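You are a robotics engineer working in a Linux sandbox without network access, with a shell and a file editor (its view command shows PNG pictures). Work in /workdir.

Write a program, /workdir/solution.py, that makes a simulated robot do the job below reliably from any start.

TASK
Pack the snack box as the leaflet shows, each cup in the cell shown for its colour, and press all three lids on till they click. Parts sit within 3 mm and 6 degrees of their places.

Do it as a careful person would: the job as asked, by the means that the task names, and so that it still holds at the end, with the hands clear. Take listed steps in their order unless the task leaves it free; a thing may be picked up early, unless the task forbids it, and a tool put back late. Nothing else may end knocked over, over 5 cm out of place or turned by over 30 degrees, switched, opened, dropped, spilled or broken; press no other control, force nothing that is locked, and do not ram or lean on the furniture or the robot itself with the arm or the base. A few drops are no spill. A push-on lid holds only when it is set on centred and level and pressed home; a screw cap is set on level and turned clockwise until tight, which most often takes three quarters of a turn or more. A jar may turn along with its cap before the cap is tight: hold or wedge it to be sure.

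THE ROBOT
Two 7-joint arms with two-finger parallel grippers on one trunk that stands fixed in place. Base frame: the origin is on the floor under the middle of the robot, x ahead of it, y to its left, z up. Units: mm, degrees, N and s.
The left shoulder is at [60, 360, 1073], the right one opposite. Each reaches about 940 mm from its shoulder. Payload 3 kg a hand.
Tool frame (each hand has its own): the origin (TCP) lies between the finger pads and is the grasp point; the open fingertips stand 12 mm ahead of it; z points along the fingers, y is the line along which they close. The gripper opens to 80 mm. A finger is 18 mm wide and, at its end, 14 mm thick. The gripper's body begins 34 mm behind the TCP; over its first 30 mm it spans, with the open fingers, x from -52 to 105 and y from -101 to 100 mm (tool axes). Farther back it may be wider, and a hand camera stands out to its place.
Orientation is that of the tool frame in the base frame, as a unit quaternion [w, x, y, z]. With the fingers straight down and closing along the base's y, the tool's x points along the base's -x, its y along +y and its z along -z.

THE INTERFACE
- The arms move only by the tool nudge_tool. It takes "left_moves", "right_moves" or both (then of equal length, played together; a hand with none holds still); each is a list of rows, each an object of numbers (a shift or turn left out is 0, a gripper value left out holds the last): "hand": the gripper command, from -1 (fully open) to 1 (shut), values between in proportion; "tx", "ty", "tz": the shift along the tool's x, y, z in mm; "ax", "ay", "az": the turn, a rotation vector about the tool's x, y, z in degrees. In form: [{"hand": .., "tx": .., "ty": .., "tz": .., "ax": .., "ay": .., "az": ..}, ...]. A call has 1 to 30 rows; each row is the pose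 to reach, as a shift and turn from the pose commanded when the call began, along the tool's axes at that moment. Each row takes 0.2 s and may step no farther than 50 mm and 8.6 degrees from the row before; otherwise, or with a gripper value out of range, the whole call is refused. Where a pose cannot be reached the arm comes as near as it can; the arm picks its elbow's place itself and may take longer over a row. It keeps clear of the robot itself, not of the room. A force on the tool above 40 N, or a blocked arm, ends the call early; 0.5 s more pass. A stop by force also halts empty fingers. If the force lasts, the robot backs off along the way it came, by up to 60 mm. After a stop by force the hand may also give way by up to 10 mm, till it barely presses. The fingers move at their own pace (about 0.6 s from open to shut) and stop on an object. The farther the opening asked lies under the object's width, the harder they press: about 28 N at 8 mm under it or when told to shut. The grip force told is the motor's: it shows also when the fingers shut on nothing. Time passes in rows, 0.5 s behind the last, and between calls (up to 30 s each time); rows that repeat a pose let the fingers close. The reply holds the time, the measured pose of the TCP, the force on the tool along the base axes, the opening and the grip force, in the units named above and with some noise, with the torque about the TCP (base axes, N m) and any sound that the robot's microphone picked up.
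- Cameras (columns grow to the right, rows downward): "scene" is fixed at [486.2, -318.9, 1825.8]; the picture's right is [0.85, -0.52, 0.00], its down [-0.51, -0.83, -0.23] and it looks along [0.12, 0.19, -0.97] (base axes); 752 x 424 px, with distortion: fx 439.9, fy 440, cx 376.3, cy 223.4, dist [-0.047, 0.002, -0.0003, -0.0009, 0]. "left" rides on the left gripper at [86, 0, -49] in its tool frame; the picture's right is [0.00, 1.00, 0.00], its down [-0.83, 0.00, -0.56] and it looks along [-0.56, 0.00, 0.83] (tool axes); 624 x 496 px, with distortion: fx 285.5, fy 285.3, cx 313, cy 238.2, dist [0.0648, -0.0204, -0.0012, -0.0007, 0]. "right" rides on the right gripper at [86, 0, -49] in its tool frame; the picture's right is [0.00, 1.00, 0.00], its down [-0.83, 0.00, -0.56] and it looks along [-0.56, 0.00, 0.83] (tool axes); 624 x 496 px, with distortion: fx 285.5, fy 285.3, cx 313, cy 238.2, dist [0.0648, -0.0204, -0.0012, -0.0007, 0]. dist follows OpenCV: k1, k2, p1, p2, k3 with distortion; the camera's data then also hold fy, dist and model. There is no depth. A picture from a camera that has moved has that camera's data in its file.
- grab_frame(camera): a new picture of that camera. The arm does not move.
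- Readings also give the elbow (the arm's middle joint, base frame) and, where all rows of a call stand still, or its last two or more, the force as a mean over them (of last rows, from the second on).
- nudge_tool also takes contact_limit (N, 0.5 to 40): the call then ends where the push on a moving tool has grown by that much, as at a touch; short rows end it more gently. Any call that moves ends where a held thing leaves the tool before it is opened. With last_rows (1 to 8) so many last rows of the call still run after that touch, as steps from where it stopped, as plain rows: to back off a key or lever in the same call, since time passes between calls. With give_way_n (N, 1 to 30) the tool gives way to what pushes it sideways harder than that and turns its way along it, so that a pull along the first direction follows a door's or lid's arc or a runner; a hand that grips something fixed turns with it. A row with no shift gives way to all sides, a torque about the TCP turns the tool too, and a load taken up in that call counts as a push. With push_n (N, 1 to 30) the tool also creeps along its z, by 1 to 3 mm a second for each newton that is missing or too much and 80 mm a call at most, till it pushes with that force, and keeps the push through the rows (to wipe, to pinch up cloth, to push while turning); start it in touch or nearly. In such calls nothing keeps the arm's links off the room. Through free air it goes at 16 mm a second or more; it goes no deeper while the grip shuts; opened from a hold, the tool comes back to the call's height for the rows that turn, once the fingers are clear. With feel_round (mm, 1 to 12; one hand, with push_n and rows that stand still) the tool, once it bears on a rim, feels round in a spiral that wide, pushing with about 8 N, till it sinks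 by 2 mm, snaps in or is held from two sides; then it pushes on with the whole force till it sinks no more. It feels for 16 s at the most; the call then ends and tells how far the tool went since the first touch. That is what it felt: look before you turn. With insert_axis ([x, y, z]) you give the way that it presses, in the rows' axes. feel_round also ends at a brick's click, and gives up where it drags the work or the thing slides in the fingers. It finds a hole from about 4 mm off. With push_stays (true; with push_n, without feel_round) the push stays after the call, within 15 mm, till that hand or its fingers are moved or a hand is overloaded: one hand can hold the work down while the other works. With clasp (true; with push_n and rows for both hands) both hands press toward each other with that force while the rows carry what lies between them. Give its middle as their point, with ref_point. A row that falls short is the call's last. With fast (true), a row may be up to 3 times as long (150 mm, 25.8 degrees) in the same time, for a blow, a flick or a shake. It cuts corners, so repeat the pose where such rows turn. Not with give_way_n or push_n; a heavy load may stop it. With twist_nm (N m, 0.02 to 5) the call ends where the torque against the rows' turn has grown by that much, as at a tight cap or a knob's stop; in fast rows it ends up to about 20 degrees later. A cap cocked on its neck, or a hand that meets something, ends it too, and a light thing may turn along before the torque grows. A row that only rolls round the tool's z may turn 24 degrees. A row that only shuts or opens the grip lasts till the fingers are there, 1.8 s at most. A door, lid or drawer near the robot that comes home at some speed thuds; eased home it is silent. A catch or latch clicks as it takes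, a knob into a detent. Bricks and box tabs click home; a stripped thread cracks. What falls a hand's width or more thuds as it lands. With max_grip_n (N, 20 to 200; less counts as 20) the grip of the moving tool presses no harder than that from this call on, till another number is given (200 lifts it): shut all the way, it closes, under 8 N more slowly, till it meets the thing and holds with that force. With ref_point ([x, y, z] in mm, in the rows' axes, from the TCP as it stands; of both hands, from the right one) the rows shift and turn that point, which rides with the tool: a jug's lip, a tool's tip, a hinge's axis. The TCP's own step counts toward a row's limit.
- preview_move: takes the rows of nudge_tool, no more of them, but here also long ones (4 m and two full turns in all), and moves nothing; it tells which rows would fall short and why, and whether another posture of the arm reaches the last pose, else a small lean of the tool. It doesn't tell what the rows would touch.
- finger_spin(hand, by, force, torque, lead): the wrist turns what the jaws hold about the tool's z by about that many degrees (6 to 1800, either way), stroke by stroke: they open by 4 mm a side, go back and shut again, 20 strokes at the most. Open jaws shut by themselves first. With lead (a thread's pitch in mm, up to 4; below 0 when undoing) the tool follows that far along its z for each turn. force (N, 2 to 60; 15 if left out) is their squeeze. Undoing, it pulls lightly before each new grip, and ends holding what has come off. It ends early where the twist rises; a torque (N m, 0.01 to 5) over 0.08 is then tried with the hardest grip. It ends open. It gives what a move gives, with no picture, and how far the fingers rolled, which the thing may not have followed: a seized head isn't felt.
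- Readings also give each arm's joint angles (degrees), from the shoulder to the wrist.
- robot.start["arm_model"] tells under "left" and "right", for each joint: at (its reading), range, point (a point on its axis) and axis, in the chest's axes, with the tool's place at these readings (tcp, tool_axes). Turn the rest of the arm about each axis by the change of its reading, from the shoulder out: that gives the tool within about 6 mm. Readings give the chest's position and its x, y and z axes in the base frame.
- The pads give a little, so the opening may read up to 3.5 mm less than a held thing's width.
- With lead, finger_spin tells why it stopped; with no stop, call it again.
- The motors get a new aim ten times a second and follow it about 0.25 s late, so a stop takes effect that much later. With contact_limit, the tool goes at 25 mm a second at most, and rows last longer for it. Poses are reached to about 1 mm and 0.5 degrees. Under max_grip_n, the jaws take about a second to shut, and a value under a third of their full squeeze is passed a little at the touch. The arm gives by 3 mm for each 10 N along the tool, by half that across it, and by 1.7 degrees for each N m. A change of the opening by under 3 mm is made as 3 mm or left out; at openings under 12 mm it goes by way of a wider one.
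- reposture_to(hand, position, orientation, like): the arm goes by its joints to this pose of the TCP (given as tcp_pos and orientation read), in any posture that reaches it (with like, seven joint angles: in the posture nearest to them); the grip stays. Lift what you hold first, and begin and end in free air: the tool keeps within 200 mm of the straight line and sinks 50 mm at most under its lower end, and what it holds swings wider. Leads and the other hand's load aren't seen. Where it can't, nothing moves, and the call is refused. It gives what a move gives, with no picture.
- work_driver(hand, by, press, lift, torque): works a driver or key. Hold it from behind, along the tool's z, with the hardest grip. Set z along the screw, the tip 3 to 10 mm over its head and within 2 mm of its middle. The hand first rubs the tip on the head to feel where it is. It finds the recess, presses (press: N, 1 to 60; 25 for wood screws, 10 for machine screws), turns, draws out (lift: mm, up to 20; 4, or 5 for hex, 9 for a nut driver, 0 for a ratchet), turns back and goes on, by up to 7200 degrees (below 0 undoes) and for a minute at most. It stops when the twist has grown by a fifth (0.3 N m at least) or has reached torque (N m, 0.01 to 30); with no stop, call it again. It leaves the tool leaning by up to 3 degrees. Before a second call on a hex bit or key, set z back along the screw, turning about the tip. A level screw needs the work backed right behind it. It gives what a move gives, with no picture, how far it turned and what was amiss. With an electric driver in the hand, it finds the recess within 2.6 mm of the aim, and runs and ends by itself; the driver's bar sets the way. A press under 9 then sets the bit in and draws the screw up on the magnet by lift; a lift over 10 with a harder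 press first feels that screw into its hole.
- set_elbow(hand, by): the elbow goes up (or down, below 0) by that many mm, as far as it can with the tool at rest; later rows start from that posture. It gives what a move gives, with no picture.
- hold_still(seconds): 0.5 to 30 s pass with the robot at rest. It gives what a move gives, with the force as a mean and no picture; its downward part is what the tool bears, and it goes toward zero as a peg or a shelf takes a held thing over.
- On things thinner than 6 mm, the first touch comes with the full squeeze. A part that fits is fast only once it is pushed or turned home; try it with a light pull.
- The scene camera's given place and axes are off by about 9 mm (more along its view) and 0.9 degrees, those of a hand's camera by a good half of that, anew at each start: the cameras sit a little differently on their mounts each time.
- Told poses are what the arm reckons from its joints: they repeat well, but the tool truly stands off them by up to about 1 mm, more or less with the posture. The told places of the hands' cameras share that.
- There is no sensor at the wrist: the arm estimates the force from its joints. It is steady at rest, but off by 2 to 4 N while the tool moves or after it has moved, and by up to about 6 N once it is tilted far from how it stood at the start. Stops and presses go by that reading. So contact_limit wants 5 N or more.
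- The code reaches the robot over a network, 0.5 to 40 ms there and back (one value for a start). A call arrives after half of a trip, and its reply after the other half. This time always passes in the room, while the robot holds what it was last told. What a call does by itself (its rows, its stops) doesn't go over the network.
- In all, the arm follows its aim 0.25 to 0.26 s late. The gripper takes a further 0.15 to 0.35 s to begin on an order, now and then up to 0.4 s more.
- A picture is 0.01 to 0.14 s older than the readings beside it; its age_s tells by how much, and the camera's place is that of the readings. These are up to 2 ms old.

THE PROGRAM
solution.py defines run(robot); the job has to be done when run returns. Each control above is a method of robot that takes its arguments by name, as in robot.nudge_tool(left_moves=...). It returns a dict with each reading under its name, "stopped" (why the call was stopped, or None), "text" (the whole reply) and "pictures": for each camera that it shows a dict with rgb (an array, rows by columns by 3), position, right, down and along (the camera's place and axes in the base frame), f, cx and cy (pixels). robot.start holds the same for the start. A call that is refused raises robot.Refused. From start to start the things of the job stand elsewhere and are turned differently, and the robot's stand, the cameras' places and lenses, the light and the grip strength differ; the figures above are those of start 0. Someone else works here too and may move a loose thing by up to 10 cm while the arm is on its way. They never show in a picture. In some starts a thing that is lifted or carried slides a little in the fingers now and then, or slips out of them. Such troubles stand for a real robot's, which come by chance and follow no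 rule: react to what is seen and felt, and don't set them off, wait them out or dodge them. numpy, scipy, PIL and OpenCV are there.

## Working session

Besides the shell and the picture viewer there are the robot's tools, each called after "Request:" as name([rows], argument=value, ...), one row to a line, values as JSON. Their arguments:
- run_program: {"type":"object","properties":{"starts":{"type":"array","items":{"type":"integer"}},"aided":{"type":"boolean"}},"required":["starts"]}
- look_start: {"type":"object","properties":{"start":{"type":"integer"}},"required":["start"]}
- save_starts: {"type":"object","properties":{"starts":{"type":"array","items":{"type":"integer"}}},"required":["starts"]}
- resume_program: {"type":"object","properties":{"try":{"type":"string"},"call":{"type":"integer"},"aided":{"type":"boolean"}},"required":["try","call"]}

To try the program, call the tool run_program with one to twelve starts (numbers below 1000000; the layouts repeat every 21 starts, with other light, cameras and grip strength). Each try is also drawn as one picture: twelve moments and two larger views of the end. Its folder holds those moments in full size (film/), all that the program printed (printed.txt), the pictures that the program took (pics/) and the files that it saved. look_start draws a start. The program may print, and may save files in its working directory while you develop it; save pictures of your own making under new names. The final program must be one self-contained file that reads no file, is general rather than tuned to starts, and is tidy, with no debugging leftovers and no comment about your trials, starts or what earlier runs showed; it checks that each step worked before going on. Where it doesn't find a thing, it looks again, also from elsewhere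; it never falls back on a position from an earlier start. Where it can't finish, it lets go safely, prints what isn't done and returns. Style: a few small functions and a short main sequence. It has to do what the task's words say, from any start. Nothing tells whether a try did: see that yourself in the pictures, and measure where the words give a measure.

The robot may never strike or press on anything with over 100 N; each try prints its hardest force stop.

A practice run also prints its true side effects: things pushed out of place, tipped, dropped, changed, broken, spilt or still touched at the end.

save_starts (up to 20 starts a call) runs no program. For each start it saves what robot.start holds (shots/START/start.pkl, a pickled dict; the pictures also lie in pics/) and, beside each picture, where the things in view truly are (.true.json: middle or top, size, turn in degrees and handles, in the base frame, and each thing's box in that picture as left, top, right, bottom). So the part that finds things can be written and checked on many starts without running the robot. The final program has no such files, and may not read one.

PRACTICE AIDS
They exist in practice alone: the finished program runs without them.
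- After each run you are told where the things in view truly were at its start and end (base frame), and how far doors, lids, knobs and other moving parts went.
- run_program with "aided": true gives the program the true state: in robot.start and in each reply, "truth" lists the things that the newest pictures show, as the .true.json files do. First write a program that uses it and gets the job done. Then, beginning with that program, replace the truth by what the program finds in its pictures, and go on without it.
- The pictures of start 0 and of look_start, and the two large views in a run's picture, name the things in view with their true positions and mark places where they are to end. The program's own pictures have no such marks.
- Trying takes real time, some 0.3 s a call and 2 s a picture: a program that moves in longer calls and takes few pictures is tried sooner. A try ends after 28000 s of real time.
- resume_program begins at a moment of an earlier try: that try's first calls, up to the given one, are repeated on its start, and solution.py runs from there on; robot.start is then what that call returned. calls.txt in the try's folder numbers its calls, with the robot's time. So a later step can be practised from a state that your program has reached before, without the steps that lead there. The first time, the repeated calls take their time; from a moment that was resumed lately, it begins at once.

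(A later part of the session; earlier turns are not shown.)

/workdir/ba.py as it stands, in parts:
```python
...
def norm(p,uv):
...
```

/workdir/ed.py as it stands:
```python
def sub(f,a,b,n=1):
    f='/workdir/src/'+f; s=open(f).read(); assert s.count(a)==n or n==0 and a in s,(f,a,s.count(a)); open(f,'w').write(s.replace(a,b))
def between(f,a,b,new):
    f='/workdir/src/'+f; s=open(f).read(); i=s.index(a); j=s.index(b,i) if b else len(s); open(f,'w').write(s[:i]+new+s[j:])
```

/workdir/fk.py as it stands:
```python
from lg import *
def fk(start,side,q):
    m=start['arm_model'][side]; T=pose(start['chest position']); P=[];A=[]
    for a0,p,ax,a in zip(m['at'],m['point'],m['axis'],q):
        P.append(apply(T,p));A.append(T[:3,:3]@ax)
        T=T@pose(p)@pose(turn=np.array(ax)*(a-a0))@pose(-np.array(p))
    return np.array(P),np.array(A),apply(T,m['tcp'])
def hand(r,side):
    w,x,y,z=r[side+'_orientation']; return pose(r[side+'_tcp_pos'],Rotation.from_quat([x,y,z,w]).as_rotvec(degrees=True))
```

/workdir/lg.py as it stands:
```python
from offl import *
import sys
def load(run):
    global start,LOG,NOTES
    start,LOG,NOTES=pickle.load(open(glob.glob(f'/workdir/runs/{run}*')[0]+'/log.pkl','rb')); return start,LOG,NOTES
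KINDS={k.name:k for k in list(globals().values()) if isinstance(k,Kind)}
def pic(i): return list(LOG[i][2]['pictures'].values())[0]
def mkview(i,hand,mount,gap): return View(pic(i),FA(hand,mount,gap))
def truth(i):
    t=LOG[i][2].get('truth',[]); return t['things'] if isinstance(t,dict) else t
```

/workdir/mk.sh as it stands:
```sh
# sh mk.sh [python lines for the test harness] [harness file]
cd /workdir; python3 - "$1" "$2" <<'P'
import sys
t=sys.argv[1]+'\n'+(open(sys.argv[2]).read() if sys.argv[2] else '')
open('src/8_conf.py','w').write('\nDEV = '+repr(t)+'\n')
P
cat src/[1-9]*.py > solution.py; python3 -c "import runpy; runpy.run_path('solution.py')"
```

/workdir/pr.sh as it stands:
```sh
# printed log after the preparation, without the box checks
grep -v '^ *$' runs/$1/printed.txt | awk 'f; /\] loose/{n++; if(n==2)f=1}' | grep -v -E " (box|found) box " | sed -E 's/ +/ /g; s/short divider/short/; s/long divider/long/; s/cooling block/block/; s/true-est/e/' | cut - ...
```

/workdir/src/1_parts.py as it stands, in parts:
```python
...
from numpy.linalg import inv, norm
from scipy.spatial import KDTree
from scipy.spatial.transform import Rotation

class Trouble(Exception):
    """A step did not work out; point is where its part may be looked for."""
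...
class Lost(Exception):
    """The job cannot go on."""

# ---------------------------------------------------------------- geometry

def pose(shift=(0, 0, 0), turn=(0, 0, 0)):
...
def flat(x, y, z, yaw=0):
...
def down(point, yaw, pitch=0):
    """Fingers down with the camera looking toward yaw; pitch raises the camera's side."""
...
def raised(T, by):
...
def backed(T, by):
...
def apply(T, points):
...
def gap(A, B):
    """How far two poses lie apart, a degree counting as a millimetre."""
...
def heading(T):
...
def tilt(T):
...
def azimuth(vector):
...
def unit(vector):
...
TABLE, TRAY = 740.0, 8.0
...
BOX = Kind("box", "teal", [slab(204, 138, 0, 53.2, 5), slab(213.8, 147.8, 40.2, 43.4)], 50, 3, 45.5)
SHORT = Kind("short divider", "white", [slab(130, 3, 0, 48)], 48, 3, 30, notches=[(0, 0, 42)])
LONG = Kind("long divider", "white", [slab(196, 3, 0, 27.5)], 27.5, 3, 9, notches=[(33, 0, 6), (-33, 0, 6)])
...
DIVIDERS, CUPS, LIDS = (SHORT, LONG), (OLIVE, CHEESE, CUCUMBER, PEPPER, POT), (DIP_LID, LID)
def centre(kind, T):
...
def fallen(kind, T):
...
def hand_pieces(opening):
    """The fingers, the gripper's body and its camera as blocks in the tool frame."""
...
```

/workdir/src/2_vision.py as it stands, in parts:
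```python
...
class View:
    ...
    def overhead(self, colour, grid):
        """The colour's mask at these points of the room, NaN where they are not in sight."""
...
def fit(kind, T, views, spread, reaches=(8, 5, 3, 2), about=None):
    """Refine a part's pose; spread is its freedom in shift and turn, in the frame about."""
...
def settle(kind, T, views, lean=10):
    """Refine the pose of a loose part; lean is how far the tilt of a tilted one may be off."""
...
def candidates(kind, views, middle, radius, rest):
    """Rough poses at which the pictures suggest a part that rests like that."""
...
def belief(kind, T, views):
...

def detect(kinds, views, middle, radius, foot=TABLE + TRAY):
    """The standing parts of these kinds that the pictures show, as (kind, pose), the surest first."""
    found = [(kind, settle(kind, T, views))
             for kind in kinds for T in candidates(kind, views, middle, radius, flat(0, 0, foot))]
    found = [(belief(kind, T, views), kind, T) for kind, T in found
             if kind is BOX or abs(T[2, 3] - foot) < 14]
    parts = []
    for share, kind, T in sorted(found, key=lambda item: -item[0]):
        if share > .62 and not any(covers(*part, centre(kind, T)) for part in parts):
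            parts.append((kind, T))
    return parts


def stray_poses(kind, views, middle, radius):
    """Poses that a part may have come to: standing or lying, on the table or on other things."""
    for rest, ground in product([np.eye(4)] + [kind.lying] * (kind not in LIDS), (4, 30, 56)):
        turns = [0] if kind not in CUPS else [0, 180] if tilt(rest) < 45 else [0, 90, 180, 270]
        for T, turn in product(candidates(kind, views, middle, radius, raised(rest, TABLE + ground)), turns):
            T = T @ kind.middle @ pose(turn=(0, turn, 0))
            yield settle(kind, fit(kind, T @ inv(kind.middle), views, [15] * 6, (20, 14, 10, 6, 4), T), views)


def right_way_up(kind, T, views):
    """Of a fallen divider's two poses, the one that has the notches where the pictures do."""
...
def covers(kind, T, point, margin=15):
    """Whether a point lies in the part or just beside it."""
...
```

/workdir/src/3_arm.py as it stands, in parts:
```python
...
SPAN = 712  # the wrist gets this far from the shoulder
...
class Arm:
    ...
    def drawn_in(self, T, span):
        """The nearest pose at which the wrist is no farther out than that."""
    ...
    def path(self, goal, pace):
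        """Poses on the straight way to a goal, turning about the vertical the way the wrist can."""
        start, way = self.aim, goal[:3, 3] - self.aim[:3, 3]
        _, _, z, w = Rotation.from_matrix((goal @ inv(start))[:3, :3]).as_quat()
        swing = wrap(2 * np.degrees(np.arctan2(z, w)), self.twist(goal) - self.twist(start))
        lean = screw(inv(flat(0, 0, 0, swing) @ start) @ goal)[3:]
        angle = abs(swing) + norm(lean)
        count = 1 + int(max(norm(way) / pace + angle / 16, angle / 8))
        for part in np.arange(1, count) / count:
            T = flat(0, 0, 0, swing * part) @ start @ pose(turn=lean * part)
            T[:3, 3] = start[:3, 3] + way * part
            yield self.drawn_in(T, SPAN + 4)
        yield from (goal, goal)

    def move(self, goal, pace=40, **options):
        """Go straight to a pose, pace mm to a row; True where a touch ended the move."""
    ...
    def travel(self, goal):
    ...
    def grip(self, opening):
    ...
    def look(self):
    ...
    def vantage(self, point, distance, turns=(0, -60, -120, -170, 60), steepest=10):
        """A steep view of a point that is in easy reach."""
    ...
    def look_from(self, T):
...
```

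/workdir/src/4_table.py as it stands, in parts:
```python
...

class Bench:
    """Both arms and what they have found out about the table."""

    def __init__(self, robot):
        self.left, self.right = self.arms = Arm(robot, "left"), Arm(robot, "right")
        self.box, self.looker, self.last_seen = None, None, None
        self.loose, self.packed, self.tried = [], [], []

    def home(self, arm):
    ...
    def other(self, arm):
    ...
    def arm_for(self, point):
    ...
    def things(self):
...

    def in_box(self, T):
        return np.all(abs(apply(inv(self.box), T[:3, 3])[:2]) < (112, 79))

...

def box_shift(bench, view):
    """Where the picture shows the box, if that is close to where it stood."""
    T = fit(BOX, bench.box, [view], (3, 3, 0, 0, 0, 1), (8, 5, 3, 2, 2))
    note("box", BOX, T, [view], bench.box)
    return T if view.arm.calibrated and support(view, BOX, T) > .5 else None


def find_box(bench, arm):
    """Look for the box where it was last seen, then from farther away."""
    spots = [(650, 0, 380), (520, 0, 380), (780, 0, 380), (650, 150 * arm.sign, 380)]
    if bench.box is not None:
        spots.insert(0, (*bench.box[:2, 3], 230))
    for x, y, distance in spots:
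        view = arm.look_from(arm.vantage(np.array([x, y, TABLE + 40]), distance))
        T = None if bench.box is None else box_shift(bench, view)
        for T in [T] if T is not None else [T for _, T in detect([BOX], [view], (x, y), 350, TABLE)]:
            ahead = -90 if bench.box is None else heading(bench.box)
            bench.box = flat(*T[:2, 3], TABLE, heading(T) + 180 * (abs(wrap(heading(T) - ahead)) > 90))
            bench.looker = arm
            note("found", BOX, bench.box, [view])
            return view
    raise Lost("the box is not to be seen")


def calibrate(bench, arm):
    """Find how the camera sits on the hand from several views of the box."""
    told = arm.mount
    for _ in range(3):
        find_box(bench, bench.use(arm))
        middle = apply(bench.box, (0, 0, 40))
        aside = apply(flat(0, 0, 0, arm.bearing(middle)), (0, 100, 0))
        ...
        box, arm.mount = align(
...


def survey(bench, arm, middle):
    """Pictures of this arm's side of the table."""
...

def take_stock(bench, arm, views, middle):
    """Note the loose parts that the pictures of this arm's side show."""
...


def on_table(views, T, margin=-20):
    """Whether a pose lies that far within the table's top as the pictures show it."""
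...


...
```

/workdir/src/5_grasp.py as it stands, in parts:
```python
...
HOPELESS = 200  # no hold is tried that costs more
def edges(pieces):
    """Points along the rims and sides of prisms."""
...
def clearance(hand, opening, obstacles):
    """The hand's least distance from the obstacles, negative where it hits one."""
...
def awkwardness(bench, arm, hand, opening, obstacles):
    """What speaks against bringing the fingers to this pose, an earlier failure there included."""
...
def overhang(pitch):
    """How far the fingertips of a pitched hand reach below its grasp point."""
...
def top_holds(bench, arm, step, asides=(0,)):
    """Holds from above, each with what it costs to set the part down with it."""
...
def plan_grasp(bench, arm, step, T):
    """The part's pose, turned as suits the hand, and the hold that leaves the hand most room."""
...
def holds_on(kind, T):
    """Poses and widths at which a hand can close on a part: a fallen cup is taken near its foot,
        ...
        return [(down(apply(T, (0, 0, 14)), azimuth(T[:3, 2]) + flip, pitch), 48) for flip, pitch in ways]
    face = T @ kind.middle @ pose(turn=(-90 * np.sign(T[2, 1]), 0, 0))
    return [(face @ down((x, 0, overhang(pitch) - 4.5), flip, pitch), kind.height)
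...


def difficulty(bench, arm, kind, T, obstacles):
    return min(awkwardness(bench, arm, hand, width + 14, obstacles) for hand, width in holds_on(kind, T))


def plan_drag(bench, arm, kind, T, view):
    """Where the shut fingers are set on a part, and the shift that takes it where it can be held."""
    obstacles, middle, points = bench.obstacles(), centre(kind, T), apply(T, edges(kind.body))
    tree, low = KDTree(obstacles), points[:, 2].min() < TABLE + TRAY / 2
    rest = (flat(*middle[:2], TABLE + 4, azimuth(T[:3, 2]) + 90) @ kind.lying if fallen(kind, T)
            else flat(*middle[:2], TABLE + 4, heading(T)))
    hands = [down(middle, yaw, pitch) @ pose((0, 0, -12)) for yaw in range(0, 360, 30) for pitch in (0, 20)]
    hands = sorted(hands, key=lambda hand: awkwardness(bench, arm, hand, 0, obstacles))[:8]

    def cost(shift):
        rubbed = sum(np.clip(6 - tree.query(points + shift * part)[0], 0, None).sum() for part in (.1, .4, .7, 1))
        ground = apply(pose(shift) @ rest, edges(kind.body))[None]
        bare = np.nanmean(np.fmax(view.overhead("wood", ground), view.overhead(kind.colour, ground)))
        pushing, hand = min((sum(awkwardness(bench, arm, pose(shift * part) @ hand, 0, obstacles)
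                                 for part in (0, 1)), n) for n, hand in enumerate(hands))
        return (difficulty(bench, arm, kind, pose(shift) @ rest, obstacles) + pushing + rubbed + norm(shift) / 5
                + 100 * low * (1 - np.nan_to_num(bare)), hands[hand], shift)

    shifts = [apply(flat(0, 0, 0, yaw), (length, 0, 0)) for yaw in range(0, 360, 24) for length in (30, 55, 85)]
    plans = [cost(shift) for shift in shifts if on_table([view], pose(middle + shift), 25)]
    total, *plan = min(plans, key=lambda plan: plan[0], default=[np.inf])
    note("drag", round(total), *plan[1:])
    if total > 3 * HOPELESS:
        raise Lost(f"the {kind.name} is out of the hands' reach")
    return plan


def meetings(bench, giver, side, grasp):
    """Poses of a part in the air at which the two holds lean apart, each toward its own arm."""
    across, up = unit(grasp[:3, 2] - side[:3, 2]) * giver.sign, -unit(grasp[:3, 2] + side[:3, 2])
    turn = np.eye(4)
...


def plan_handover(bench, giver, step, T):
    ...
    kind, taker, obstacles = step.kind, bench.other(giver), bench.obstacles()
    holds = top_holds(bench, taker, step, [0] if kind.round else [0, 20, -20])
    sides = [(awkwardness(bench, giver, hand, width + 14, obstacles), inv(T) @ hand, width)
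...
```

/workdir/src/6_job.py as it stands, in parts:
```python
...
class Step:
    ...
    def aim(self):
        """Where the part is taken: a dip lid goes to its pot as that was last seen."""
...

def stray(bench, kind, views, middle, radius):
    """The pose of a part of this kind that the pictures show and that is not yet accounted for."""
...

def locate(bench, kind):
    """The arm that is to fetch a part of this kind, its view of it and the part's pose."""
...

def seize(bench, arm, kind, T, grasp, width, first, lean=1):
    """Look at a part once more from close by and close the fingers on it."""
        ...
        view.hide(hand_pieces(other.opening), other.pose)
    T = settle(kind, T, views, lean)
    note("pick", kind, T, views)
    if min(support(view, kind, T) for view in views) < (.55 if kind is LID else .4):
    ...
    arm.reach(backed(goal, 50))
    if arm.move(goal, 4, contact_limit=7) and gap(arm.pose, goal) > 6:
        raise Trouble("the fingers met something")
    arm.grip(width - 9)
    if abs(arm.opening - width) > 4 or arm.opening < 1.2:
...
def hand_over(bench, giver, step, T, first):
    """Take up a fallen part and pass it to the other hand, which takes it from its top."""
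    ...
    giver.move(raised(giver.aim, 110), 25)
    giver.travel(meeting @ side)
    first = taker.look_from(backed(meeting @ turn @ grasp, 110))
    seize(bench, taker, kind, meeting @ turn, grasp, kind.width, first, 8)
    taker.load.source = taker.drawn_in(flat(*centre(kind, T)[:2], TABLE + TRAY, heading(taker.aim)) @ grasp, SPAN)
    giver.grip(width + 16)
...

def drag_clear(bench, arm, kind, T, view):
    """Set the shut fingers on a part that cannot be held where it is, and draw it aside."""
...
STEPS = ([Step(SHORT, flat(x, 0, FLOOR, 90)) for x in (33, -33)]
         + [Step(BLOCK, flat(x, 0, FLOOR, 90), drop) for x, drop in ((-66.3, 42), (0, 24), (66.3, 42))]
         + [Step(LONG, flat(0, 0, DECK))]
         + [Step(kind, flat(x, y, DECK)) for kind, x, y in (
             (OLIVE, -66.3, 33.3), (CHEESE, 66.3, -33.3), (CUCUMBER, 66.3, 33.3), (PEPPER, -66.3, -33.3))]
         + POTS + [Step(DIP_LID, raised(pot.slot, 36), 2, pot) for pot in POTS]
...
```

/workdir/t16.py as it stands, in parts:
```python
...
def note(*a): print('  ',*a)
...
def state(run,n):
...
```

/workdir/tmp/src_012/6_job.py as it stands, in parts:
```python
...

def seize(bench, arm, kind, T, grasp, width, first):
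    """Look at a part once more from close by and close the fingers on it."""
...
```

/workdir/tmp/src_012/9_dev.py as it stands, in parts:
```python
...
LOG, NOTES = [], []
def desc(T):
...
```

```bash
cd /workdir; sh pr.sh 013_start3 170 | grep -v "] n[0-9]* search" | grep -v "stops so far: 1[^/]*$" | head -80
```

```text
[65] n7 locate short (440.1,-167.4,747.7) y3.8 t0.0 sup [0.95] off [0.2 0.3 0.1 0. 0. 0. ] | e [-0.1 -0.6 0.3] y4.0 t0
[65] grasp 0 10 5
[67] n8 pick short (440.1,-167.4,747.8) y3.8 t0.0 sup [0.95, 1.0] | e [-0.1 -0.6 0.2] y4.0 t0
short: TEST drop at row 5/4+17
[82] n10 stray short (481.9,-154.7,749.1) y3.3 t47.5 sup [0.99, 1.0, 0.95] | e [0.4 0.1 0.7] y4.0 t47
[84] n11 locate short (442.7,-207.7,748.3) y3.8 t0.0 sup [0.95] off [ 0. 0.3 -0. -0. 0. 0.1] | e [ 0.3 -0.3 -0.3] y4.0 t0
[84] grasp 0 10 5
[86] n12 pick short (442.7,-207.6,748.1) y3.7 t0.0 sup [0.95, 1.0] | e [ 0.3 -0.4 -0.1] y4.0 t0
[100] short by False [ 0.4 -0. -0.1 -0. -0. 0.1]
[106] n15 after short (570.8,59.1,744.8) y-88.8 t0.3 sup [0.85] off [ 0.5 -0. 0.8 -0.2 0.2 0.1] | e [ 0.1 -1. -0.8] y91.0 t0
[108] n16 locate short (481.4,-154.3,749.0) y3.4 t47.2 sup [0.97] off [-0.5 0.4 0.3 0.4 0.1 0. ] | e [ 0.9 -0.2 0.7] y4.0 t47
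[108] drag 85 [30. 0. 0.]
 [111] right t185.2 {'contact_limit': 6} [482.6, -140.1, 787.6] F [2.0, -1.5, 1.8] open 0.0 24.4 stopped in row 17 (right hand) TOUCH
short: it had to be drawn clear first
[124] n18 stray short (502.0,-158.8,754.2) y3.9 t57.6 sup [0.91, 0.92, 0.9] | e [-0.4 -0.4 -0. ] y-2.0 t56
[126] n19 locate short (502.0,-159.1,754.4) y3.7 t57.9 sup [0.79] off [-0. -0.3 -0.1 -0.3 0.3 -0.1] | e [-0.5 -0.2 -0.1] y-2.0 t56
[126] drag 107 [-42.5 73.6 0. ]
 [128] right t215.3 {'contact_limit': 6} [504.2, -133.7, 788.8] F [0.1, -0.5, 3.8] open 0.0 24.1 stopped in row 18 (right hand) TOUCH
 [129] right t216.9 {'push_n': 4} [498.4, -122.4, 793.2] F [-0.7, 0.3, 2.6] open 0.0 24.1 stops so far: 1, the hardest at 40 N / stopped in row 6 (right hand): the force 
short: stopped in row 6 (right hand): the force on the tool passed its limit at 40 N (the readings are from after the stop); the commanded pose is now the measured one
[140] n21 stray short (496.4,-162.7,756.1) y10.4 t66.2 sup [0.91, 0.9, 0.88] | e [ 0.7 -0.1 1.2] y-2.0 t65
[142] n22 locate short (496.5,-162.8,756.6) y10.5 t66.4 sup [0.84] off [ 0.1 -0.5 0.1 -0.3 0. -0. ] | e [ 0.5 -0.1 0.8] y-2.0 t65
[142] drag 158 [-42.5 73.6 0. ]
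 [145] right t248.0 {'contact_limit': 6} [503.3, -140.6, 787.6] F [0.6, -0.6, 2.0] open 0.0 19.7 stops so far: 1, the hardest at 40 N / stopped in row 17 (right hand) TOU
short: it had to be drawn clear first
[158] n24 stray short (498.6,-158.5,757.9) y4.1 t79.1 sup [0.81, 0.77, 0.75] | e [-0.5 -2.1 4.6] y0.0 t65
[160] n25 locate short (496.0,-157.0,758.1) y3.9 t79.2 sup [0.6] off [-2.5 0.1 1.6 -0.1 -0.4 -0. ] | e [ 2.3 -3.6 4.4] y0.0 t65
[160] handover 61.6 [42, 58, 58, 58, 89, 90, 120, 121] [ -56. -9. 24. 16. -119. -119.] [ 20. 0. 44. -0. -160. -0.] [0. 0. 0. 0. 0. 0.] [560. 60. 930. -45. 6. -27.]
[163] n26 pick short (497.9,-156.9,759.7) y14.3 t79.3 sup [0.59, 0.41] | e [ 0.5 -3.6 2.9] y0.0 t65
[173] n27 pick short (591.2,42.5,921.6) y-25.2 t28.4 sup [0.6, 0.64] | e [-29.9 18.2 3.3] y-26.0 t29
short: TEST drop at row 5/2+13
[194] n29 stray short (645.6,94.1,762.5) y-70.9 t73.3 sup [0.99, 0.94, 0.94] | e [ 0.1 -0.2 -0.4] y-30.0 t74
[201] n32 locate short (646.7,93.6,764.4) y-71.9 t73.5 sup [0.92] off [ 0.6 2.1 0.5 0.3 -0.3 -0.3] | e [-0.9 0.3 -2.2] y-30.0 t74
[201] drag 122 [ 36.8 -40.9 0. ]
 [203] left t358.4 {'contact_limit': 6} [637.1, 68.3, 786.9] F [2.6, 0.4, 2.3] open 0.0 24.3 stops so far: 1, the hardest at 40 N / stopped in row 20 (left hand) TOUCH
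short: it had to be drawn clear first
[215] n34 stray short (648.5,94.1,769.1) y-119.1 t89.3 sup [0.97, 0.99, 0.97] | e [-0.2 -0.5 -0.4] y-31.0 t90
[220] n35 locate short (649.9,94.5,771.6) y-119.2 t89.2 sup [0.92] off [ 0. 2.6 -1. 0. -0.3 -0.5] | e [-1.4 -1. -2.9] y-31.0 t90
[220] drag 113 [ 36.8 -40.9 0. ]
 [222] left t404.3 {'contact_limit': 6} [638.6, 74.0, 786.2] F [1.7, -0.2, 2.5] open 0.0 20.0 stops so far: 1, the hardest at 40 N / stopped in row 21 (left hand) TOUCH
short: it had to be drawn clear first
[234] n37 stray short (649.5,93.8,768.0) y-121.4 t89.9 sup [0.99, 0.99, 0.97] | e [ 0.1 -0.4 -0.1] y-32.0 t90
[239] n38 locate short (650.2,94.3,770.8) y-120.8 t89.7 sup [0.88] off [-0.6 2.7 -0.8 -0.2 -0. -0.2] | e [-0.6 -0.9 -2.9] y-32.0 t90
[239] drag 114 [ 36.8 -40.9 0. ]
 [241] left t447.6 {'contact_limit': 6} [634.5, 71.0, 789.3] F [-0.2, -0.2, 2.1] open 0.0 24.2 stops so far: 1, the hardest at 40 N / stopped in row 19 (left hand) TOUCH
short: it had to be drawn clear first
[253] n40 stray short (650.0,92.9,768.1) y-116.6 t88.4 sup [0.98, 0.99, 0.97] | e [ 0.3 -0.3 -0.7] y-32.0 t89
[258] n41 locate short (650.5,94.0,770.9) y-116.7 t88.4 sup [0.79] off [-1.2 2.6 -1.1 0. -0.3 0.1] | e [-0. -1.5 -3.6] y-32.0 t89
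[258] drag 119 [ 36.8 -40.9 0. ]
 [260] left t494.5 {'contact_limit': 6} [638.6, 73.6, 784.9] F [0.3, 0.0, 1.4] open 0.0 24.2 stops so far: 1, the hardest at 40 N / stopped in row 20 (left hand) TOUCH
short: it had to be drawn clear first
[272] n43 stray short (650.2,92.9,768.2) y-117.8 t88.8 sup [0.98, 0.98, 0.98] | e [ 0.2 -0.3 -0.7] y-32.0 t89
[277] n44 locate short (651.6,93.2,770.5) y-118.0 t88.7 sup [0.91] off [ 0.1 2.6 -1. 0. -0.2 -0.5] | e [-1.1 -0.7 -3.1] y-32.0 t89
[277] drag 117 [ 36.8 -40.9 0. ]
 [279] left t537.9 {'contact_limit': 6} [637.2, 68.5, 788.0] F [0.4, -0.7, 2.4] open 0.0 24.3 stops so far: 1, the hardest at 40 N / stopped in row 20 (left hand) TOUCH
short: it had to be drawn clear first
[291] n46 stray short (651.7,92.0,768.6) y-118.2 t88.9 sup [0.98, 0.98, 0.98] | e [-0.2 -0.5 -1. ] y-32.0 t90
[296] n47 locate short (653.0,92.3,770.9) y-118.5 t88.9 sup [0.91] off [ 0.1 2.6 -0.9 0.1 -0.3 -0.5] | e [-1.4 -0.9 -3.4] y-32.0 t90
[296] drag 119 [ 20.1 -22.3 0. ]
 [299] left t584.6 {'contact_limit': 6} [640.8, 72.3, 787.0] F [0.4, -0.2, 1.6] open 0.0 24.6 stops so far: 1, the hardest at 40 N / stopped in row 20 (left hand) TOUCH
short: it had to be drawn clear first
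[312] n49 stray short (652.0,91.7,768.0) y-119.6 t89.3 sup [0.98, 0.99, 0.95] | e [ 0.6 -0.2 -0.3] y-32.0 t89
[317] n50 locate short (647.9,94.9,770.8) y-118.8 t89.0 sup [0.7] off [-5.8 0.9 -0.6 -0.2 -0.1 0.1] | e [ 4.6 -3.4 -3.2] y-32.0 t89
[317] handover 121.3 [27, 106, 111, 111, 112, 112, 114, 114] [-56. 9. 24. 89. 12. 12.] [-20. 0. 42. 0. 180. 0.] [ 0. 0. 0. 0. 0. 180.] [560. 60. 930. 42. 25. -22.]
[320] n51 pick short (645.6,94.6,770.9) y-119.5 t89.2 sup [0.47, 0.73] | e [ 7. -3.2 -3.2] y-32.0 t89
 [322] left t627.5 {'contact_limit': 7} [592.4, 100.2, 807.2] F [-0.5, 0.8, 2.1] open 62.0 0.2 stops so far: 1, the hardest at 40 N / stopped in row 13 (left hand) TOUCH
short: the fingers met something
[334] n53 stray short (652.0,92.0,768.1) y-121.2 t89.7 sup [0.96, 0.96, 0.96] | e [ 0.7 -0.6 -0.3] y-32.0 t89
[336] n54 locate short (652.4,92.4,768.2) y-119.8 t89.3 sup [0.97] off [ 0.1 0.1 -0.6 -0.5 0.1 -0.2] | e [ 0.2 -1. -0.5] y-32.0 t89
[336] drag 126 [ 17. -52.3 0. ]
 [338] left t660.2 {'contact_limit': 6} [639.6, 67.6, 786.5] F [0.4, -0.3, 1.8] open 0.0 24.4 stops so far: 1, the hardest at 40 N / stopped in row 19 (left hand) TOUCH
short: it had to be drawn clear first
Stopped, as the short could not be packed. Not done: short divider, long
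cpu 81.340835766 
```

```bash
cd /workdir; python3 show.py 013_start9:40 013_start9:28:1 013_start9:39:1 013_start9:63:1 013_start9:60:1 013_start3:10:1 013_start3:21:1 013_start3:27 013_start3:29:1 013_start3:34:1; grep loose runs/013_start9/printed.txt | tail -1
```

```text
[77] loose [('cooling block', '(506.7,372.6,747.5) y67.1 t0.0'), ('cooling block', '(495.6,136.4,746.6) y79.5 t0.0'), ('cooling block', '(552.3,255.0,748.6) y-0.0 t0.0'), ('box lid', '(724.2,256.4,747.6) y-89.5 t0.0'), ('olive cup', '(500.8,-450.5,748.8) y0.0 t0.0'), ('cheese cup', '(665.9,-362.2,748.7) y0.0 t0.0'), ('cucumber cup', '(522.1,-347.1,750.3) y0.0 t0.0'), ('pepper cup', '(642.9,-444.1,748.0) y0.0 t0.0'), ('hummus pot', '(745.9,-426.1,748.2) y0.0 t0.0'), ('dip lid', '(814.0,-344.1,746.4) y-0.0 t0.0'), ('dip lid', '(823.3,-452.9,743.5) y-0.3 t8.6'), ('hummus pot', '(701.7,-260.3,748.4) y0.0 t0.0'), ('short divider', '(559.7,-285.3,748.5) y0.0 t0.0'), ('long divider', '(599.5,-204.7,747.4) y-0.0 t0.0'), ('short divider', '(559.7,-245.0,747.9) y0.0 t0.0'), ('long divider', '(966.0,-170.9,748.0) y9.4 t0.0')]
```

View /workdir/tmp/a.jpg

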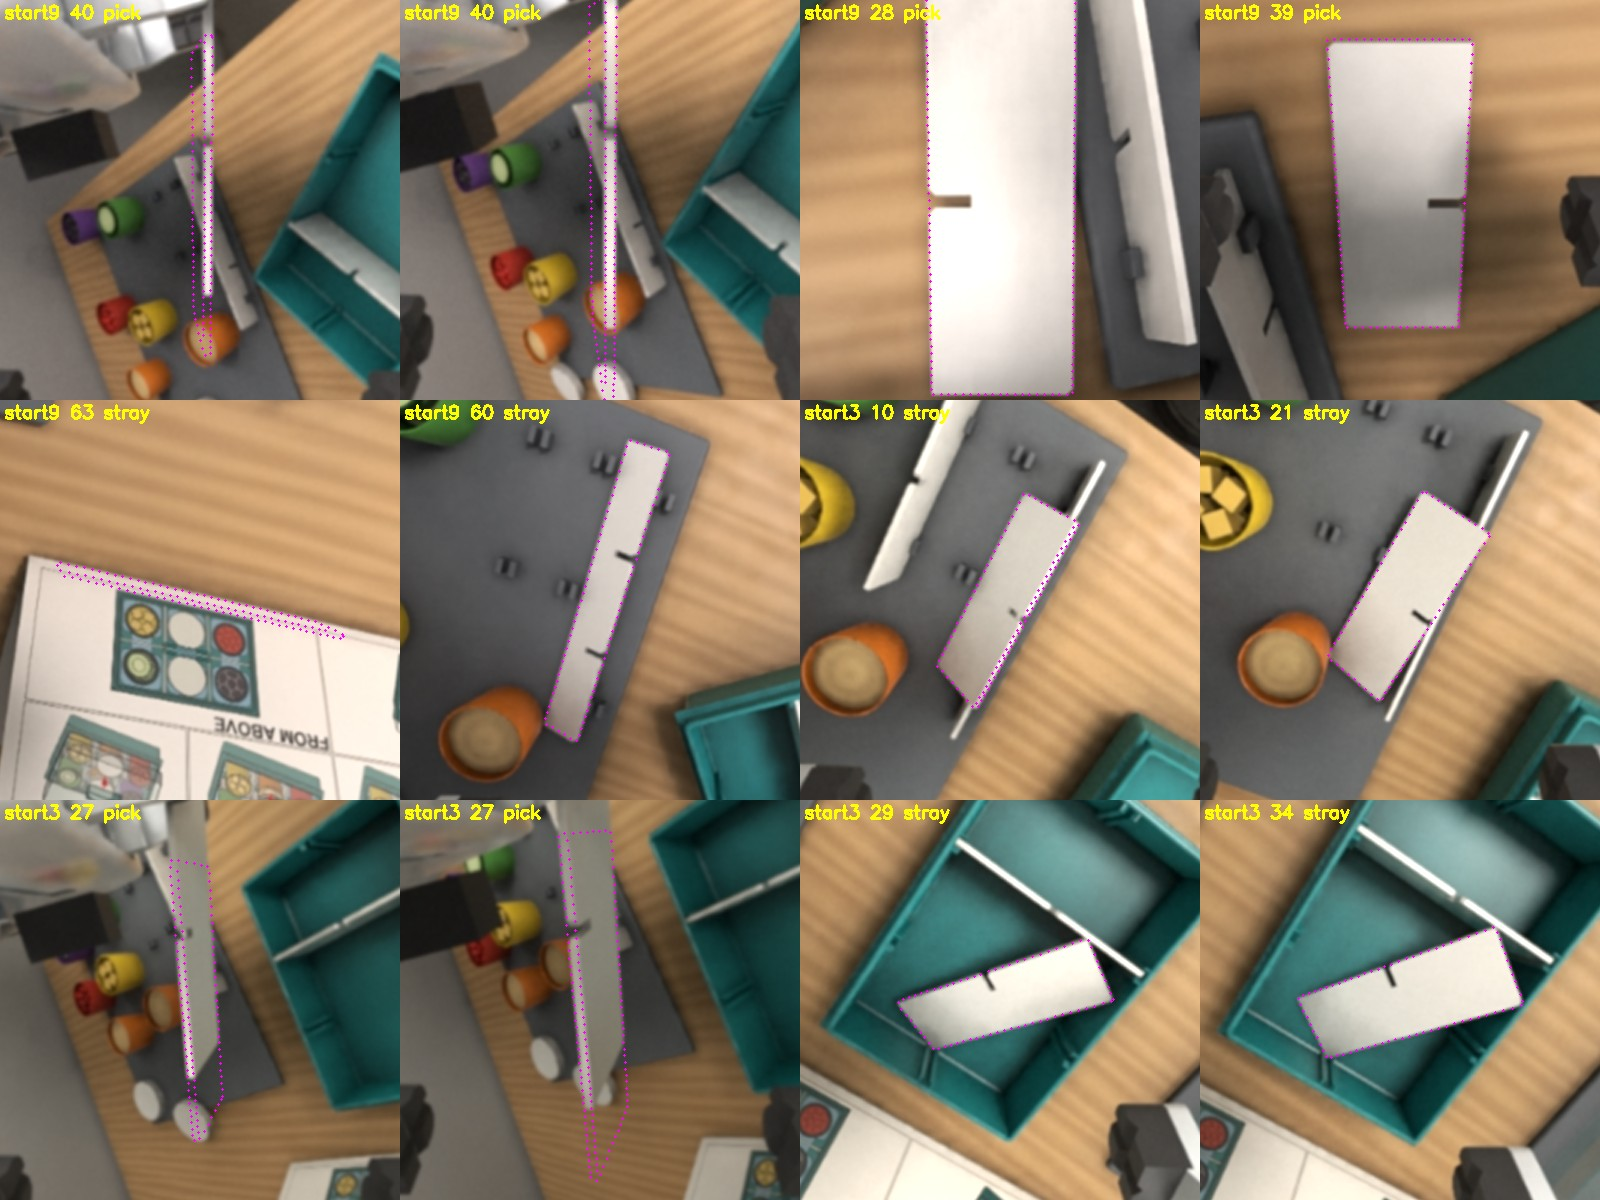

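```bash
cd /workdir; cat > t17.py <<'P'
from fk import *
import os
np.set_printoptions(precision=0)
for d in sorted(glob.glob('runs/00[5-9]*')+glob.glob('runs/010*')):
    if not os.path.exists(d+'/log.pkl'): continue
    try: start,LOG,NOTES=pickle.load(open(d+'/log.pkl','rb'))
    except Exception as e: continue
    picks=0
    for i,(name,kw,r) in enumerate(LOG):
        if 'left the tool' in (r.get('stopped') or ''):
            side='left' if 'left_moves' in kw else 'right'
            n=[x for x in NOTES if x[0]=='pick' and x[3][-1][0]<i][-1]
            p=np.array(r[side+'_tcp_pos'])
            g=next(j for j in range(i,0,-1) if LOG[j][0]=='nudge_tool' and 'hand' in LOG[j][1].get(side+'_moves',[{}])[0])
            th=[t for j in range(i+1,min(len(LOG),i+12)) for t in truth(j) if t['name'].endswith(n[1])]
            t=min(th,key=lambda t:norm(t['centre'][:2]-p[:2])) if th else None
            print(d[5:],n[1],'moved',p-LOG[g][2][side+'_tcp_pos'],'dt',round(r['t']-LOG[g][2]['t'],1),t and (np.array(t['centre'])-centre(KINDS[n[1]],n[2]),t['tilt']))
    print(d[5:],'picks',sum(x[0]=='pick' for x in NOTES))
P
python3 t17.py
```

```text
006_start1 picks 0Traceback (most recent call last):
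  File "/workdir/t17.py", line 15, in <module>
    th=[t for j in range(i+1,min(len(LOG),i+12)) for t in truth(j) if t['name'].endswith(n[1])]
                                                          ~~~~~^^^
  File "/workdir/lg.py", line 10, in truth
    t=LOG[i][2].get('truth',[]); return t['things'] if isinstance(t,dict) else t
      ^^^
NameError: name 'LOG' is not defined. Did you mean: 'LONG'?
```

```bash
cd /workdir; sed -i "s|try: start,LOG,NOTES=pickle.load(open(d+'/log.pkl','rb'))|try: start,LOG,NOTES=load(d[5:]+'/..'+d[4:])|" t17.py; python3 t17.py
```

```text
006_start1 picks 0
007_start1 hummus pot moved [-32. 135.  75.] dt 2.9 (array([-22.,  92.,   1.]), 0)
007_start1 picks 15
008_start0 picks 0
008_start19 picks 0
008_start2 cooling block moved [ 0.  0. 75.] dt 1.4 (array([-0.,  2., -1.]), 0)
008_start2 cooling block moved [ 21. -93.  79.] dt 2.9 (array([ 13., -58.,  -1.]), 0)
008_start2 picks 17
008_start5 picks 21
009_start19 picks 15
010_start0 picks 16
010_start12 hummus pot moved [-0. -0. 75.] dt 1.0 (array([-5.,  3.,  0.]), 0)
010_start12 hummus pot moved [-27. 221. 125.] dt 21.3 (array([-32., 188.,  -0.]), 0)
010_start12 dip lid moved [-91. 228.  78.] dt 4.8 (array([-79., 202.,   5.]), 0)
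010_start12 picks 18
010_start13 short divider moved [-18. 301.  75.] dt 5.6 (array([-14., 289.,   0.]), 80)
010_start13 cucumber cup moved [ 0. -0. 74.] dt 1.2 (array([ 5., -6., -0.]), 0)
010_start13 hummus pot moved [-1.  1. 74.] dt 1.2 (array([ 4., -4.,  0.]), 0)
010_start13 picks 17
010_start15 picks 18
010_start17 picks 15
010_start18 picks 24
010_start3 picks 15
010_start4 cooling block moved [ 0.  0. 74.] dt 1.1 (array([-0., -1., -0.]), 0)
010_start4 picks 16
010_start6 dip lid moved [-18.  81.  74.] dt 2.6 (array([-12.,  46.,  -0.]), 0)
010_start6 picks 17
010_start7 cucumber cup moved [-13. 134.  73.] dt 3.0 (array([-62.,  91.,  -6.]), 86)
010_start7 pepper cup moved [  2. 166.  74.] dt 3.4 (array([ 4., 84.,  2.]), 86)
010_start7 picks 15
010_start8 dip lid moved [-54. 125.  76.] dt 3.2 (array([-37.,  86.,   2.]), 0)
010_start8 picks 16
010_start9 picks 15
```

```bash
cd /workdir; python3 - <<'P'
from ed import *
sub('1_parts.py','from scipy.spatial import KDTree\n','')
# B: stock by count
between('2_vision.py','def detect','def stray_poses','''def detect(kind, views, middle, radius, foot):
    """Poses at which the pictures show a part standing at about that height, each with its belief."""
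    poses = [settle(kind, T, views) for T in candidates(kind, views, middle, radius, flat(0, 0, foot))]
    found = [(belief(kind, T, views), T) for T in poses if kind is BOX or abs(T[2, 3] - foot) < 14]
    return sorted([item for item in found if item[0] > .62], key=lambda item: -item[0])


''')
sub('4_table.py','detect([BOX], [view], (x, y), 350, TABLE)','detect(BOX, [view], (x, y), 350, TABLE)')
between('4_table.py','def take_stock','def on_table','''def take_stock(bench, views, middle):
    """Note the loose parts in both arms' pictures: the surest ones, and no more than the job takes."""
    wanted = [step.kind for step in STEPS]
    found = [(share, kind, T) for arm in bench.arms for kind in dict.fromkeys(wanted)
             for share, T in detect(kind, views[arm], middle + (30, 290 * arm.sign), 380, TABLE + TRAY)
             if on_table(views[arm], T)]
    for _, kind, T in sorted(found, key=lambda item: -item[0]):
        if kind in wanted and not any(covers(*thing, centre(kind, T), 5) for thing in bench.things()):
            wanted.remove(kind)
            bench.loose.append((kind, T))
    note("loose", [(k.name, desc(T)) for k, T in bench.loose])


''')
between('4_table.py','LOOSE = ','class Bench','')
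sub('4_table.py','''        calibrate(bench, arm)
        take_stock(bench, arm, views[arm], middle)
''','''        calibrate(bench, arm)
    take_stock(bench, views, middle)
''')
between('4_table.py','''
    def in_box''','def box_shift','\n\n')
sub('4_table.py','self.loose, self.packed, self.tried = [], [], []','self.loose, self.packed, self.tried, self.dragged = [], [], [], []')
between('6_job.py','def stray(','def locate','''def strays(bench, kind, views, middle, radius):
    """Poses, each with its belief, of parts of this kind that are not yet accounted for."""
    known = [(other, T) for other, T in bench.things()[1:] if other.colour == kind.colour]
    note("search", kind, flat(*middle[:2], TABLE), views)
    return [(belief(kind, T, views), right_way_up(kind, T, views), views) for T in stray_poses(kind, views, middle, radius)
            if -4 < centre(kind, T)[2] - TABLE < 110 and on_table(views, T)
            and not any(covers(*thing, centre(kind, T), 5) for thing in known)]


def search(bench, kind, point):
    """Look for a part from three sides of the point where it was lost, then all over the table."""
    arm, middle = bench.arm_for(point), bench.box[:2, 3]
    views = [arm.look_from(arm.vantage(np.array([*point[:2], TABLE + 20]), 280, [turn], 15))
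             for turn in (50, 0, -60)]
    found = strays(bench, kind, views, point, 250)
    for arm in (arm, bench.other(arm)):
        if all(item[0] < .78 for item in found):
            found += strays(bench, kind, survey(bench, arm, middle), middle + (30, 250 * arm.sign), 380)
    share, T, views = max(found, key=lambda item: item[0], default=(0, None, None))
    if share < .62:
        raise Lost(f"the {kind.name} is not to be seen")
    note("stray", kind, T, views)
    return T


''')
# C
sub('3_arm.py','''        start, way = self.aim, goal[:3, 3] - self.aim[:3, 3]
''','''        start, goal = self.aim, self.drawn_in(goal, SPAN + 12)
        way = goal[:3, 3] - start[:3, 3]
''')
# D
between('5_grasp.py','    face = T @ kind.middle','def difficulty','''    holds = []
    for (flip, pitch), x in product(ways, (-56, -40, 40, 56) + (-85, 85) * (kind is LONG)):
        low, high = sorted(apply(T, [(x, 0, 0), (x, 0, kind.height)]), key=lambda end: end[2])
        point = (*(low + high)[:2] / 2, low[2] - 4.5 + overhang(pitch))
        if high[2] - low[2] < 21:
            holds.append((down(point, azimuth(T[:3, 0]) + flip, pitch), norm((high - low)[:2])))
    return holds


''')
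sub('5_grasp.py','for hand, width in holds_on(kind, T))','for hand, width in holds_on(kind, T))')
sub('5_grasp.py','return min(awkwardness(bench, arm, hand, width + 14, obstacles) for hand, width in holds_on(kind, T))',
 'return min((awkwardness(bench, arm, hand, width + 14, obstacles) for hand, width in holds_on(kind, T)),\n               default=2 * HOPELESS)')
between('5_grasp.py','def plan_drag','def meetings','''def plan_drag(bench, arm, kind, T, view):
    """What it costs to draw a part to where it can be held, the shut hand's pose on it, and the shift."""
    obstacles, middle, points = bench.obstacles(), centre(kind, T), apply(T, edges(kind.body))
    frame = flat(*middle[:2], TABLE + 4, azimuth(T[:3, 2]) + 90 if fallen(kind, T) else heading(T))
    rest = frame @ kind.lying if fallen(kind, T) else frame
    half, lowest = abs(apply(inv(frame), points)[:, :2]).max(0), points[:, 2].min()
    hands = sorted((backed(down(middle, yaw, pitch), 12) for yaw in range(0, 360, 30) for pitch in (0, 20)),
                   key=lambda hand: awkwardness(bench, arm, hand, 0, obstacles))[:8]
    higher = obstacles[obstacles[:, 2] > lowest + 3]

    def overlap(shift):
        return (half - abs(apply(inv(frame), higher - shift)[:, :2])).min(1).max(initial=0)

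    def plan(shift):
        ground = apply(pose(shift) @ rest, edges(kind.body))[None]
        bare = np.nan_to_num(np.fmax(view.overhead("wood", ground), view.overhead(kind.colour, ground)), nan=.7)
        efforts = [sum(awkwardness(bench, arm, pose(shift * part) @ hand, 0, obstacles) for part in (0, 1))
                   for hand in hands]
        stuck = [unit(shift) @ unit(way) for start, way in bench.dragged if norm(start - middle) < 15]
        cost = (difficulty(bench, arm, kind, pose(shift) @ rest, obstacles) + min(efforts) + norm(shift) / 5
                + 15 * np.ptp(np.maximum.accumulate([overlap(shift * part) for part in np.linspace(0, 1, 9)]))
                + 100 * (lowest < TABLE + TRAY / 2) * (1 - bare.mean()) + 100 * np.sum(np.clip(stuck, 0, 1) ** 3))
        return cost, hands[np.argmin(efforts)], shift

    shifts = [apply(flat(0, 0, 0, yaw), (length, 0, 0)) for yaw in range(0, 360, 24) for length in (35, 60, 90)]
    return min((plan(shift) for shift in shifts if on_table([view], pose(middle + shift), 25)),
               key=lambda plan: plan[0], default=(np.inf, None, None))


''')
between('6_job.py','def drag_clear','# ------','''def drag(bench, arm, hand, shift):
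    """Set the shut fingers on a part that cannot be held where it is, and draw it aside."""
    bench.dragged.append((backed(hand, -12)[:3, 3], shift))
    arm.travel(raised(hand, 55))
    arm.grip(0)
    arm.move(raised(hand, -10), 3, contact_limit=6)
    arm.move(pose(shift) @ arm.aim, 5, push_n=4, contact_limit=14)
    arm.move(raised(arm.aim, 50), 15)


def pick(bench, step):
    """Take the step's part; gives the arm that holds it."""
    kind = step.kind
    arm, view, T = locate(bench, kind)
    excess = difficulty(bench, arm, kind, T, bench.obstacles()) - (20 if tilt(T) > 20 else 100)
    if excess > 0:
        cost, hand, shift = plan_drag(bench, arm, kind, T, view)
        note("drag", round(excess), round(cost), shift)
        if cost < min(excess, HOPELESS):
            drag(bench, arm, hand, shift)
            raise Trouble("it had to be drawn clear first", arm.pose[:3, 3])
    if fallen(kind, T):
        return hand_over(bench, arm, step, T, view)
    seize(bench, arm, kind, *plan_grasp(bench, arm, step, T), kind.width, view)
    return arm


''')
# A
sub('6_job.py','def seize(bench, arm, kind, T, grasp, width, first, lean=1):','def seize(bench, arm, kind, T, grasp, width, first):')
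sub('6_job.py','T = settle(kind, T, views, lean)\n','T = fit(kind, T, views, [2] * 6, about=T @ kind.middle) if other.load else settle(kind, T, views, 1)\n')
sub('6_job.py','''    if arm.move(goal, 4, contact_limit=7) and gap(arm.pose, goal) > 6:
        raise Trouble("the fingers met something")
''','''    if arm.move(goal, 4, contact_limit=7):
        if gap(arm.pose, goal) > 7:
            raise Trouble("the fingers met something")
        arm.move(backed(arm.aim, -1.5))
''')
between('6_job.py','''    giver.travel(meeting @ side)''','''    taker.load.source''','''    view = giver.look()
    side_now = inv(fit(kind, giver.pose @ inv(side), [view], (3, 1, 4, 10, 8, 2), (16, 10, 6, 4, 3, 2), giver.pose)) @ giver.pose
    note("lifted", kind, giver.pose @ inv(side_now), [view], giver.pose @ inv(side))
    giver.travel(meeting @ side)
    held = giver.pose @ inv(side_now) @ turn
    seize(bench, taker, kind, held, grasp, kind.width, taker.look_from(backed(held @ grasp, 110)))
''')
P
sed -i 's/if(n==2)f=1/if(n==1)f=1/' pr.sh
cat > pq.sh <<'P'
# short log
sh pr.sh $1 ${2:-150} | grep -v -E "\] n[0-9]+ (search|locate)|\] grasp" | sed -E 's/stops so far: [0-9]+(, the hardest at [0-9]+ N)?//; s/stopped in row [0-9]+ \([a-z]+ hand\)//; s/contact_limit/cl/' | grep -v -E "^ \[[0-9]+\] (left|right) t[0-9.]+ \{\}.* [0-9.]+ *$"
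P
sed -i 's/if name != .set_elbow. and odd or/odd = [l for l in odd if not l.startswith("stops so far")]\n            if name != "set_elbow" and odd or/' src/9_dev.py
sh mk.sh "DROPS=(0,1,5); KEEP=(0,1,5)" drop.txt
sed -i 's/^    hand,shift=plan_drag.*/    c,hand,shift=plan_drag(b,arm,kind,T,views[0]); print("  drag",round(c),shift,desc(hand),round(time.time()-t,1),"s")/' t16.py; python3 t16.py 013_start9:27 013_start9:60 013_start3:16 013_start3:19 013_start3:32 013_start3:35 012_start17:78
```

```text
013_start9:27 short divider (552.3,-186.0,748.3) y179.7 t97.2 difficulty 79
   handover 82.7 [79, 101, 102, 106, 183, 184, 190, 191] [-56.  -7.  23. -81.  24. -21.] [  0.   0.  42.   0. 180.   0.] [  0.   0.   0.   0.   0. 180.] [560. -23. 930. -32.  40.   7.]
   1.7 s
  drag 20 [-48.5  35.3   0. ] (558.6,-159.0,756.6) y60.0 t160.0 2.6 s
013_start9:60 long divider (599.9,-210.8,757.2) y-179.4 t111.0 difficulty 1
   handover 27.7 [1, 1, 1, 10, 64, 67, 95, 95] [-56.   4.  12. -19. -97. 141.] [  20.    0.   23.   -0. -165.   -0.] [0. 0. 0. 0. 0. 0.] [560. -25. 930.  77.  57. 147.]
   1.0 s
  drag 10 [-28.3  20.6   0. ] (602.1,-227.2,763.6) y-60.0 t160.0 3.0 s
013_start3:16 short divider (481.4,-154.3,749.0) y3.4 t47.2 difficulty 400
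   handover inf []
the fallen short divider is out of the hands' reach
   0.0 s
  drag 33 [-58.7 -12.5   0. ] (482.1,-140.3,776.6) y-60.0 t160.0 2.5 s
013_start3:19 short divider (502.0,-159.1,754.4) y3.7 t57.9 difficulty 400
   handover inf []
the fallen short divider is out of the hands' reach
   0.0 s
  drag 29 [-34.2  -7.3   0. ] (505.6,-142.4,778.4) y-60.0 t160.0 2.5 s
013_start3:32 short divider (646.7,93.6,764.4) y-71.9 t73.5 difficulty 34
   handover inf [34, 35, 74, 78, 92, 93, 103, 144]
the fallen short divider is out of the hands' reach
   0.3 s
  drag 201 [ -3.7 -34.8   0. ] (636.9,68.6,782.5) y-90.0 t160.0 2.8 s
013_start3:35 short divider (649.9,94.5,771.6) y-119.2 t89.2 difficulty 44
   handover 96.1 [44, 45, 85, 89, 92, 120, 120, 120] [ -60.    9.   24.   -9. -124.  122.] [  20.    0.   44.   -0. -165.   -0.] [0. 0. 0. 0. 0. 0.] [560.  60. 930.  43. -10. -34.]
   1.0 s
  drag 209 [ -3.7 -34.8   0. ] (637.4,69.9,783.2) y-90.0 t160.0 2.7 s
012_start17:78 olive cup (659.9,-191.8,766.4) y99.5 t70.9 difficulty 141
   handover 154.0 [141, 141, 142, 150, 255, 431] [  0.   0.  14.  78.  86. -56.] [   0.    0.   47.   -0. -160.   -0.] [  0.   0.   0.   0.   0. -84.] [560.  -5. 930.  33.  27. 144.]
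   0.5 s
  drag 7 [-34.2  -7.3   0. ] (678.5,-182.4,785.6) y60.0 t180.0 1.7 s
```

```bash
cd /workdir; cat > t18.py <<'P'
from t16 import *
b,kind,T,views=state('013_start3',32); giver=b.left; taker=b.right; step=STEPS[1]; obstacles=b.obstacles()
holds = top_holds(b, taker, step, [0,20,-20,35,-35])
sides = sorted([(awkwardness(b, giver, hand, width + 14, obstacles), inv(T) @ hand, width) for hand, width in holds_on(kind, T)],key=lambda a:a[0])
for first,side,width in sides[:4]:
    fingers = apply(side, edges(hand_pieces(width + 16)))
    print(round(first),side[:3,3],side[:3,2],side[:3,0],width)
    for turn in (0,180): print(np.array([clearance(flat(0,0,0,turn)@g,19,fingers) for g,d in holds]).reshape(5,5).T.round())
P
python3 t18.py
```

```text
34 [39.8  0.6 24.2] [ 0.3 -0.9 -0.3] [-1.  -0.3 -0.1] 46.01508388273625
[[-27. -26. -21. -20. -20.]
 [-26. -27. -27. -27. -26.]
 [-19. -20. -19. -23. -25.]
 [-18. -21. -24. -26. -27.]
 [-21. -25. -25. -27. -27.]]
[[-27. -27. -27. -26. -26.]
 [-19. -20. -22. -26. -26.]
 [-26. -23. -20. -14. -18.]
 [-21. -21. -19. -21. -21.]
 [-18. -12.  -7. -14. -20.]]
35 [39.8  0.6 24.2] [ 0.3 -0.9 -0.3] [1.  0.3 0.1] 46.01508388273625
[[-27. -26. -21. -20. -20.]
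 [-26. -27. -27. -27. -26.]
 [-19. -20. -19. -23. -25.]
 [-18. -21. -24. -26. -27.]
 [-21. -25. -25. -27. -27.]]
[[-27. -27. -27. -26. -26.]
 [-19. -20. -22. -26. -26.]
 [-26. -23. -20. -14. -18.]
 [-21. -21. -19. -21. -21.]
 [-18. -12.  -7. -14. -20.]]
74 [-41.    3.3  25. ] [-0.2 -0.9 -0.3] [-1.   0.2  0.1] 46.01508388273629
[[-26. -26. -26. -26. -23.]
 [-20. -21. -25. -27. -26.]
 [-24. -21. -18. -13. -18.]
 [-19. -20. -19. -19. -21.]
 [-15. -10.  -7. -13. -19.]]
[[-26. -26. -23. -20. -20.]
 [-24. -26. -26. -26. -27.]
 [-20. -20. -20. -19. -23.]
 [-15. -19. -20. -25. -26.]
 [-19. -22. -24. -26. -27.]]
78 [-40.7   2.4  24.7] [ 0.  -1.  -0.3] [-1. -0. -0.] 46.01508388273629
[[-23. -18. -16. -15. -18.]
 [-22. -27. -27. -26. -22.]
 [-14. -15. -11. -14. -18.]
 [-14. -14. -19. -24. -27.]
 [-11.  -5.  -7. -14. -18.]]
[[-23. -27. -27. -26. -22.]
 [-14. -14. -15. -19. -24.]
 [-22. -18. -16. -17. -18.]
 [ -8. -13. -13. -12. -12.]
 [-14. -15. -14. -14. -17.]]
```

```bash
cd /workdir; python3 - <<'P'
from ed import *
sub('5_grasp.py','[0] if kind.round else [0, 20, -20])','[0] + [18, -18] * (kind in DIVIDERS) + [35, -35] * (kind is SHORT))')
P
sh mk.sh "DROPS=(0,1,5); KEEP=(0,1,5)" drop.txt
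```

```text
(no output)
```

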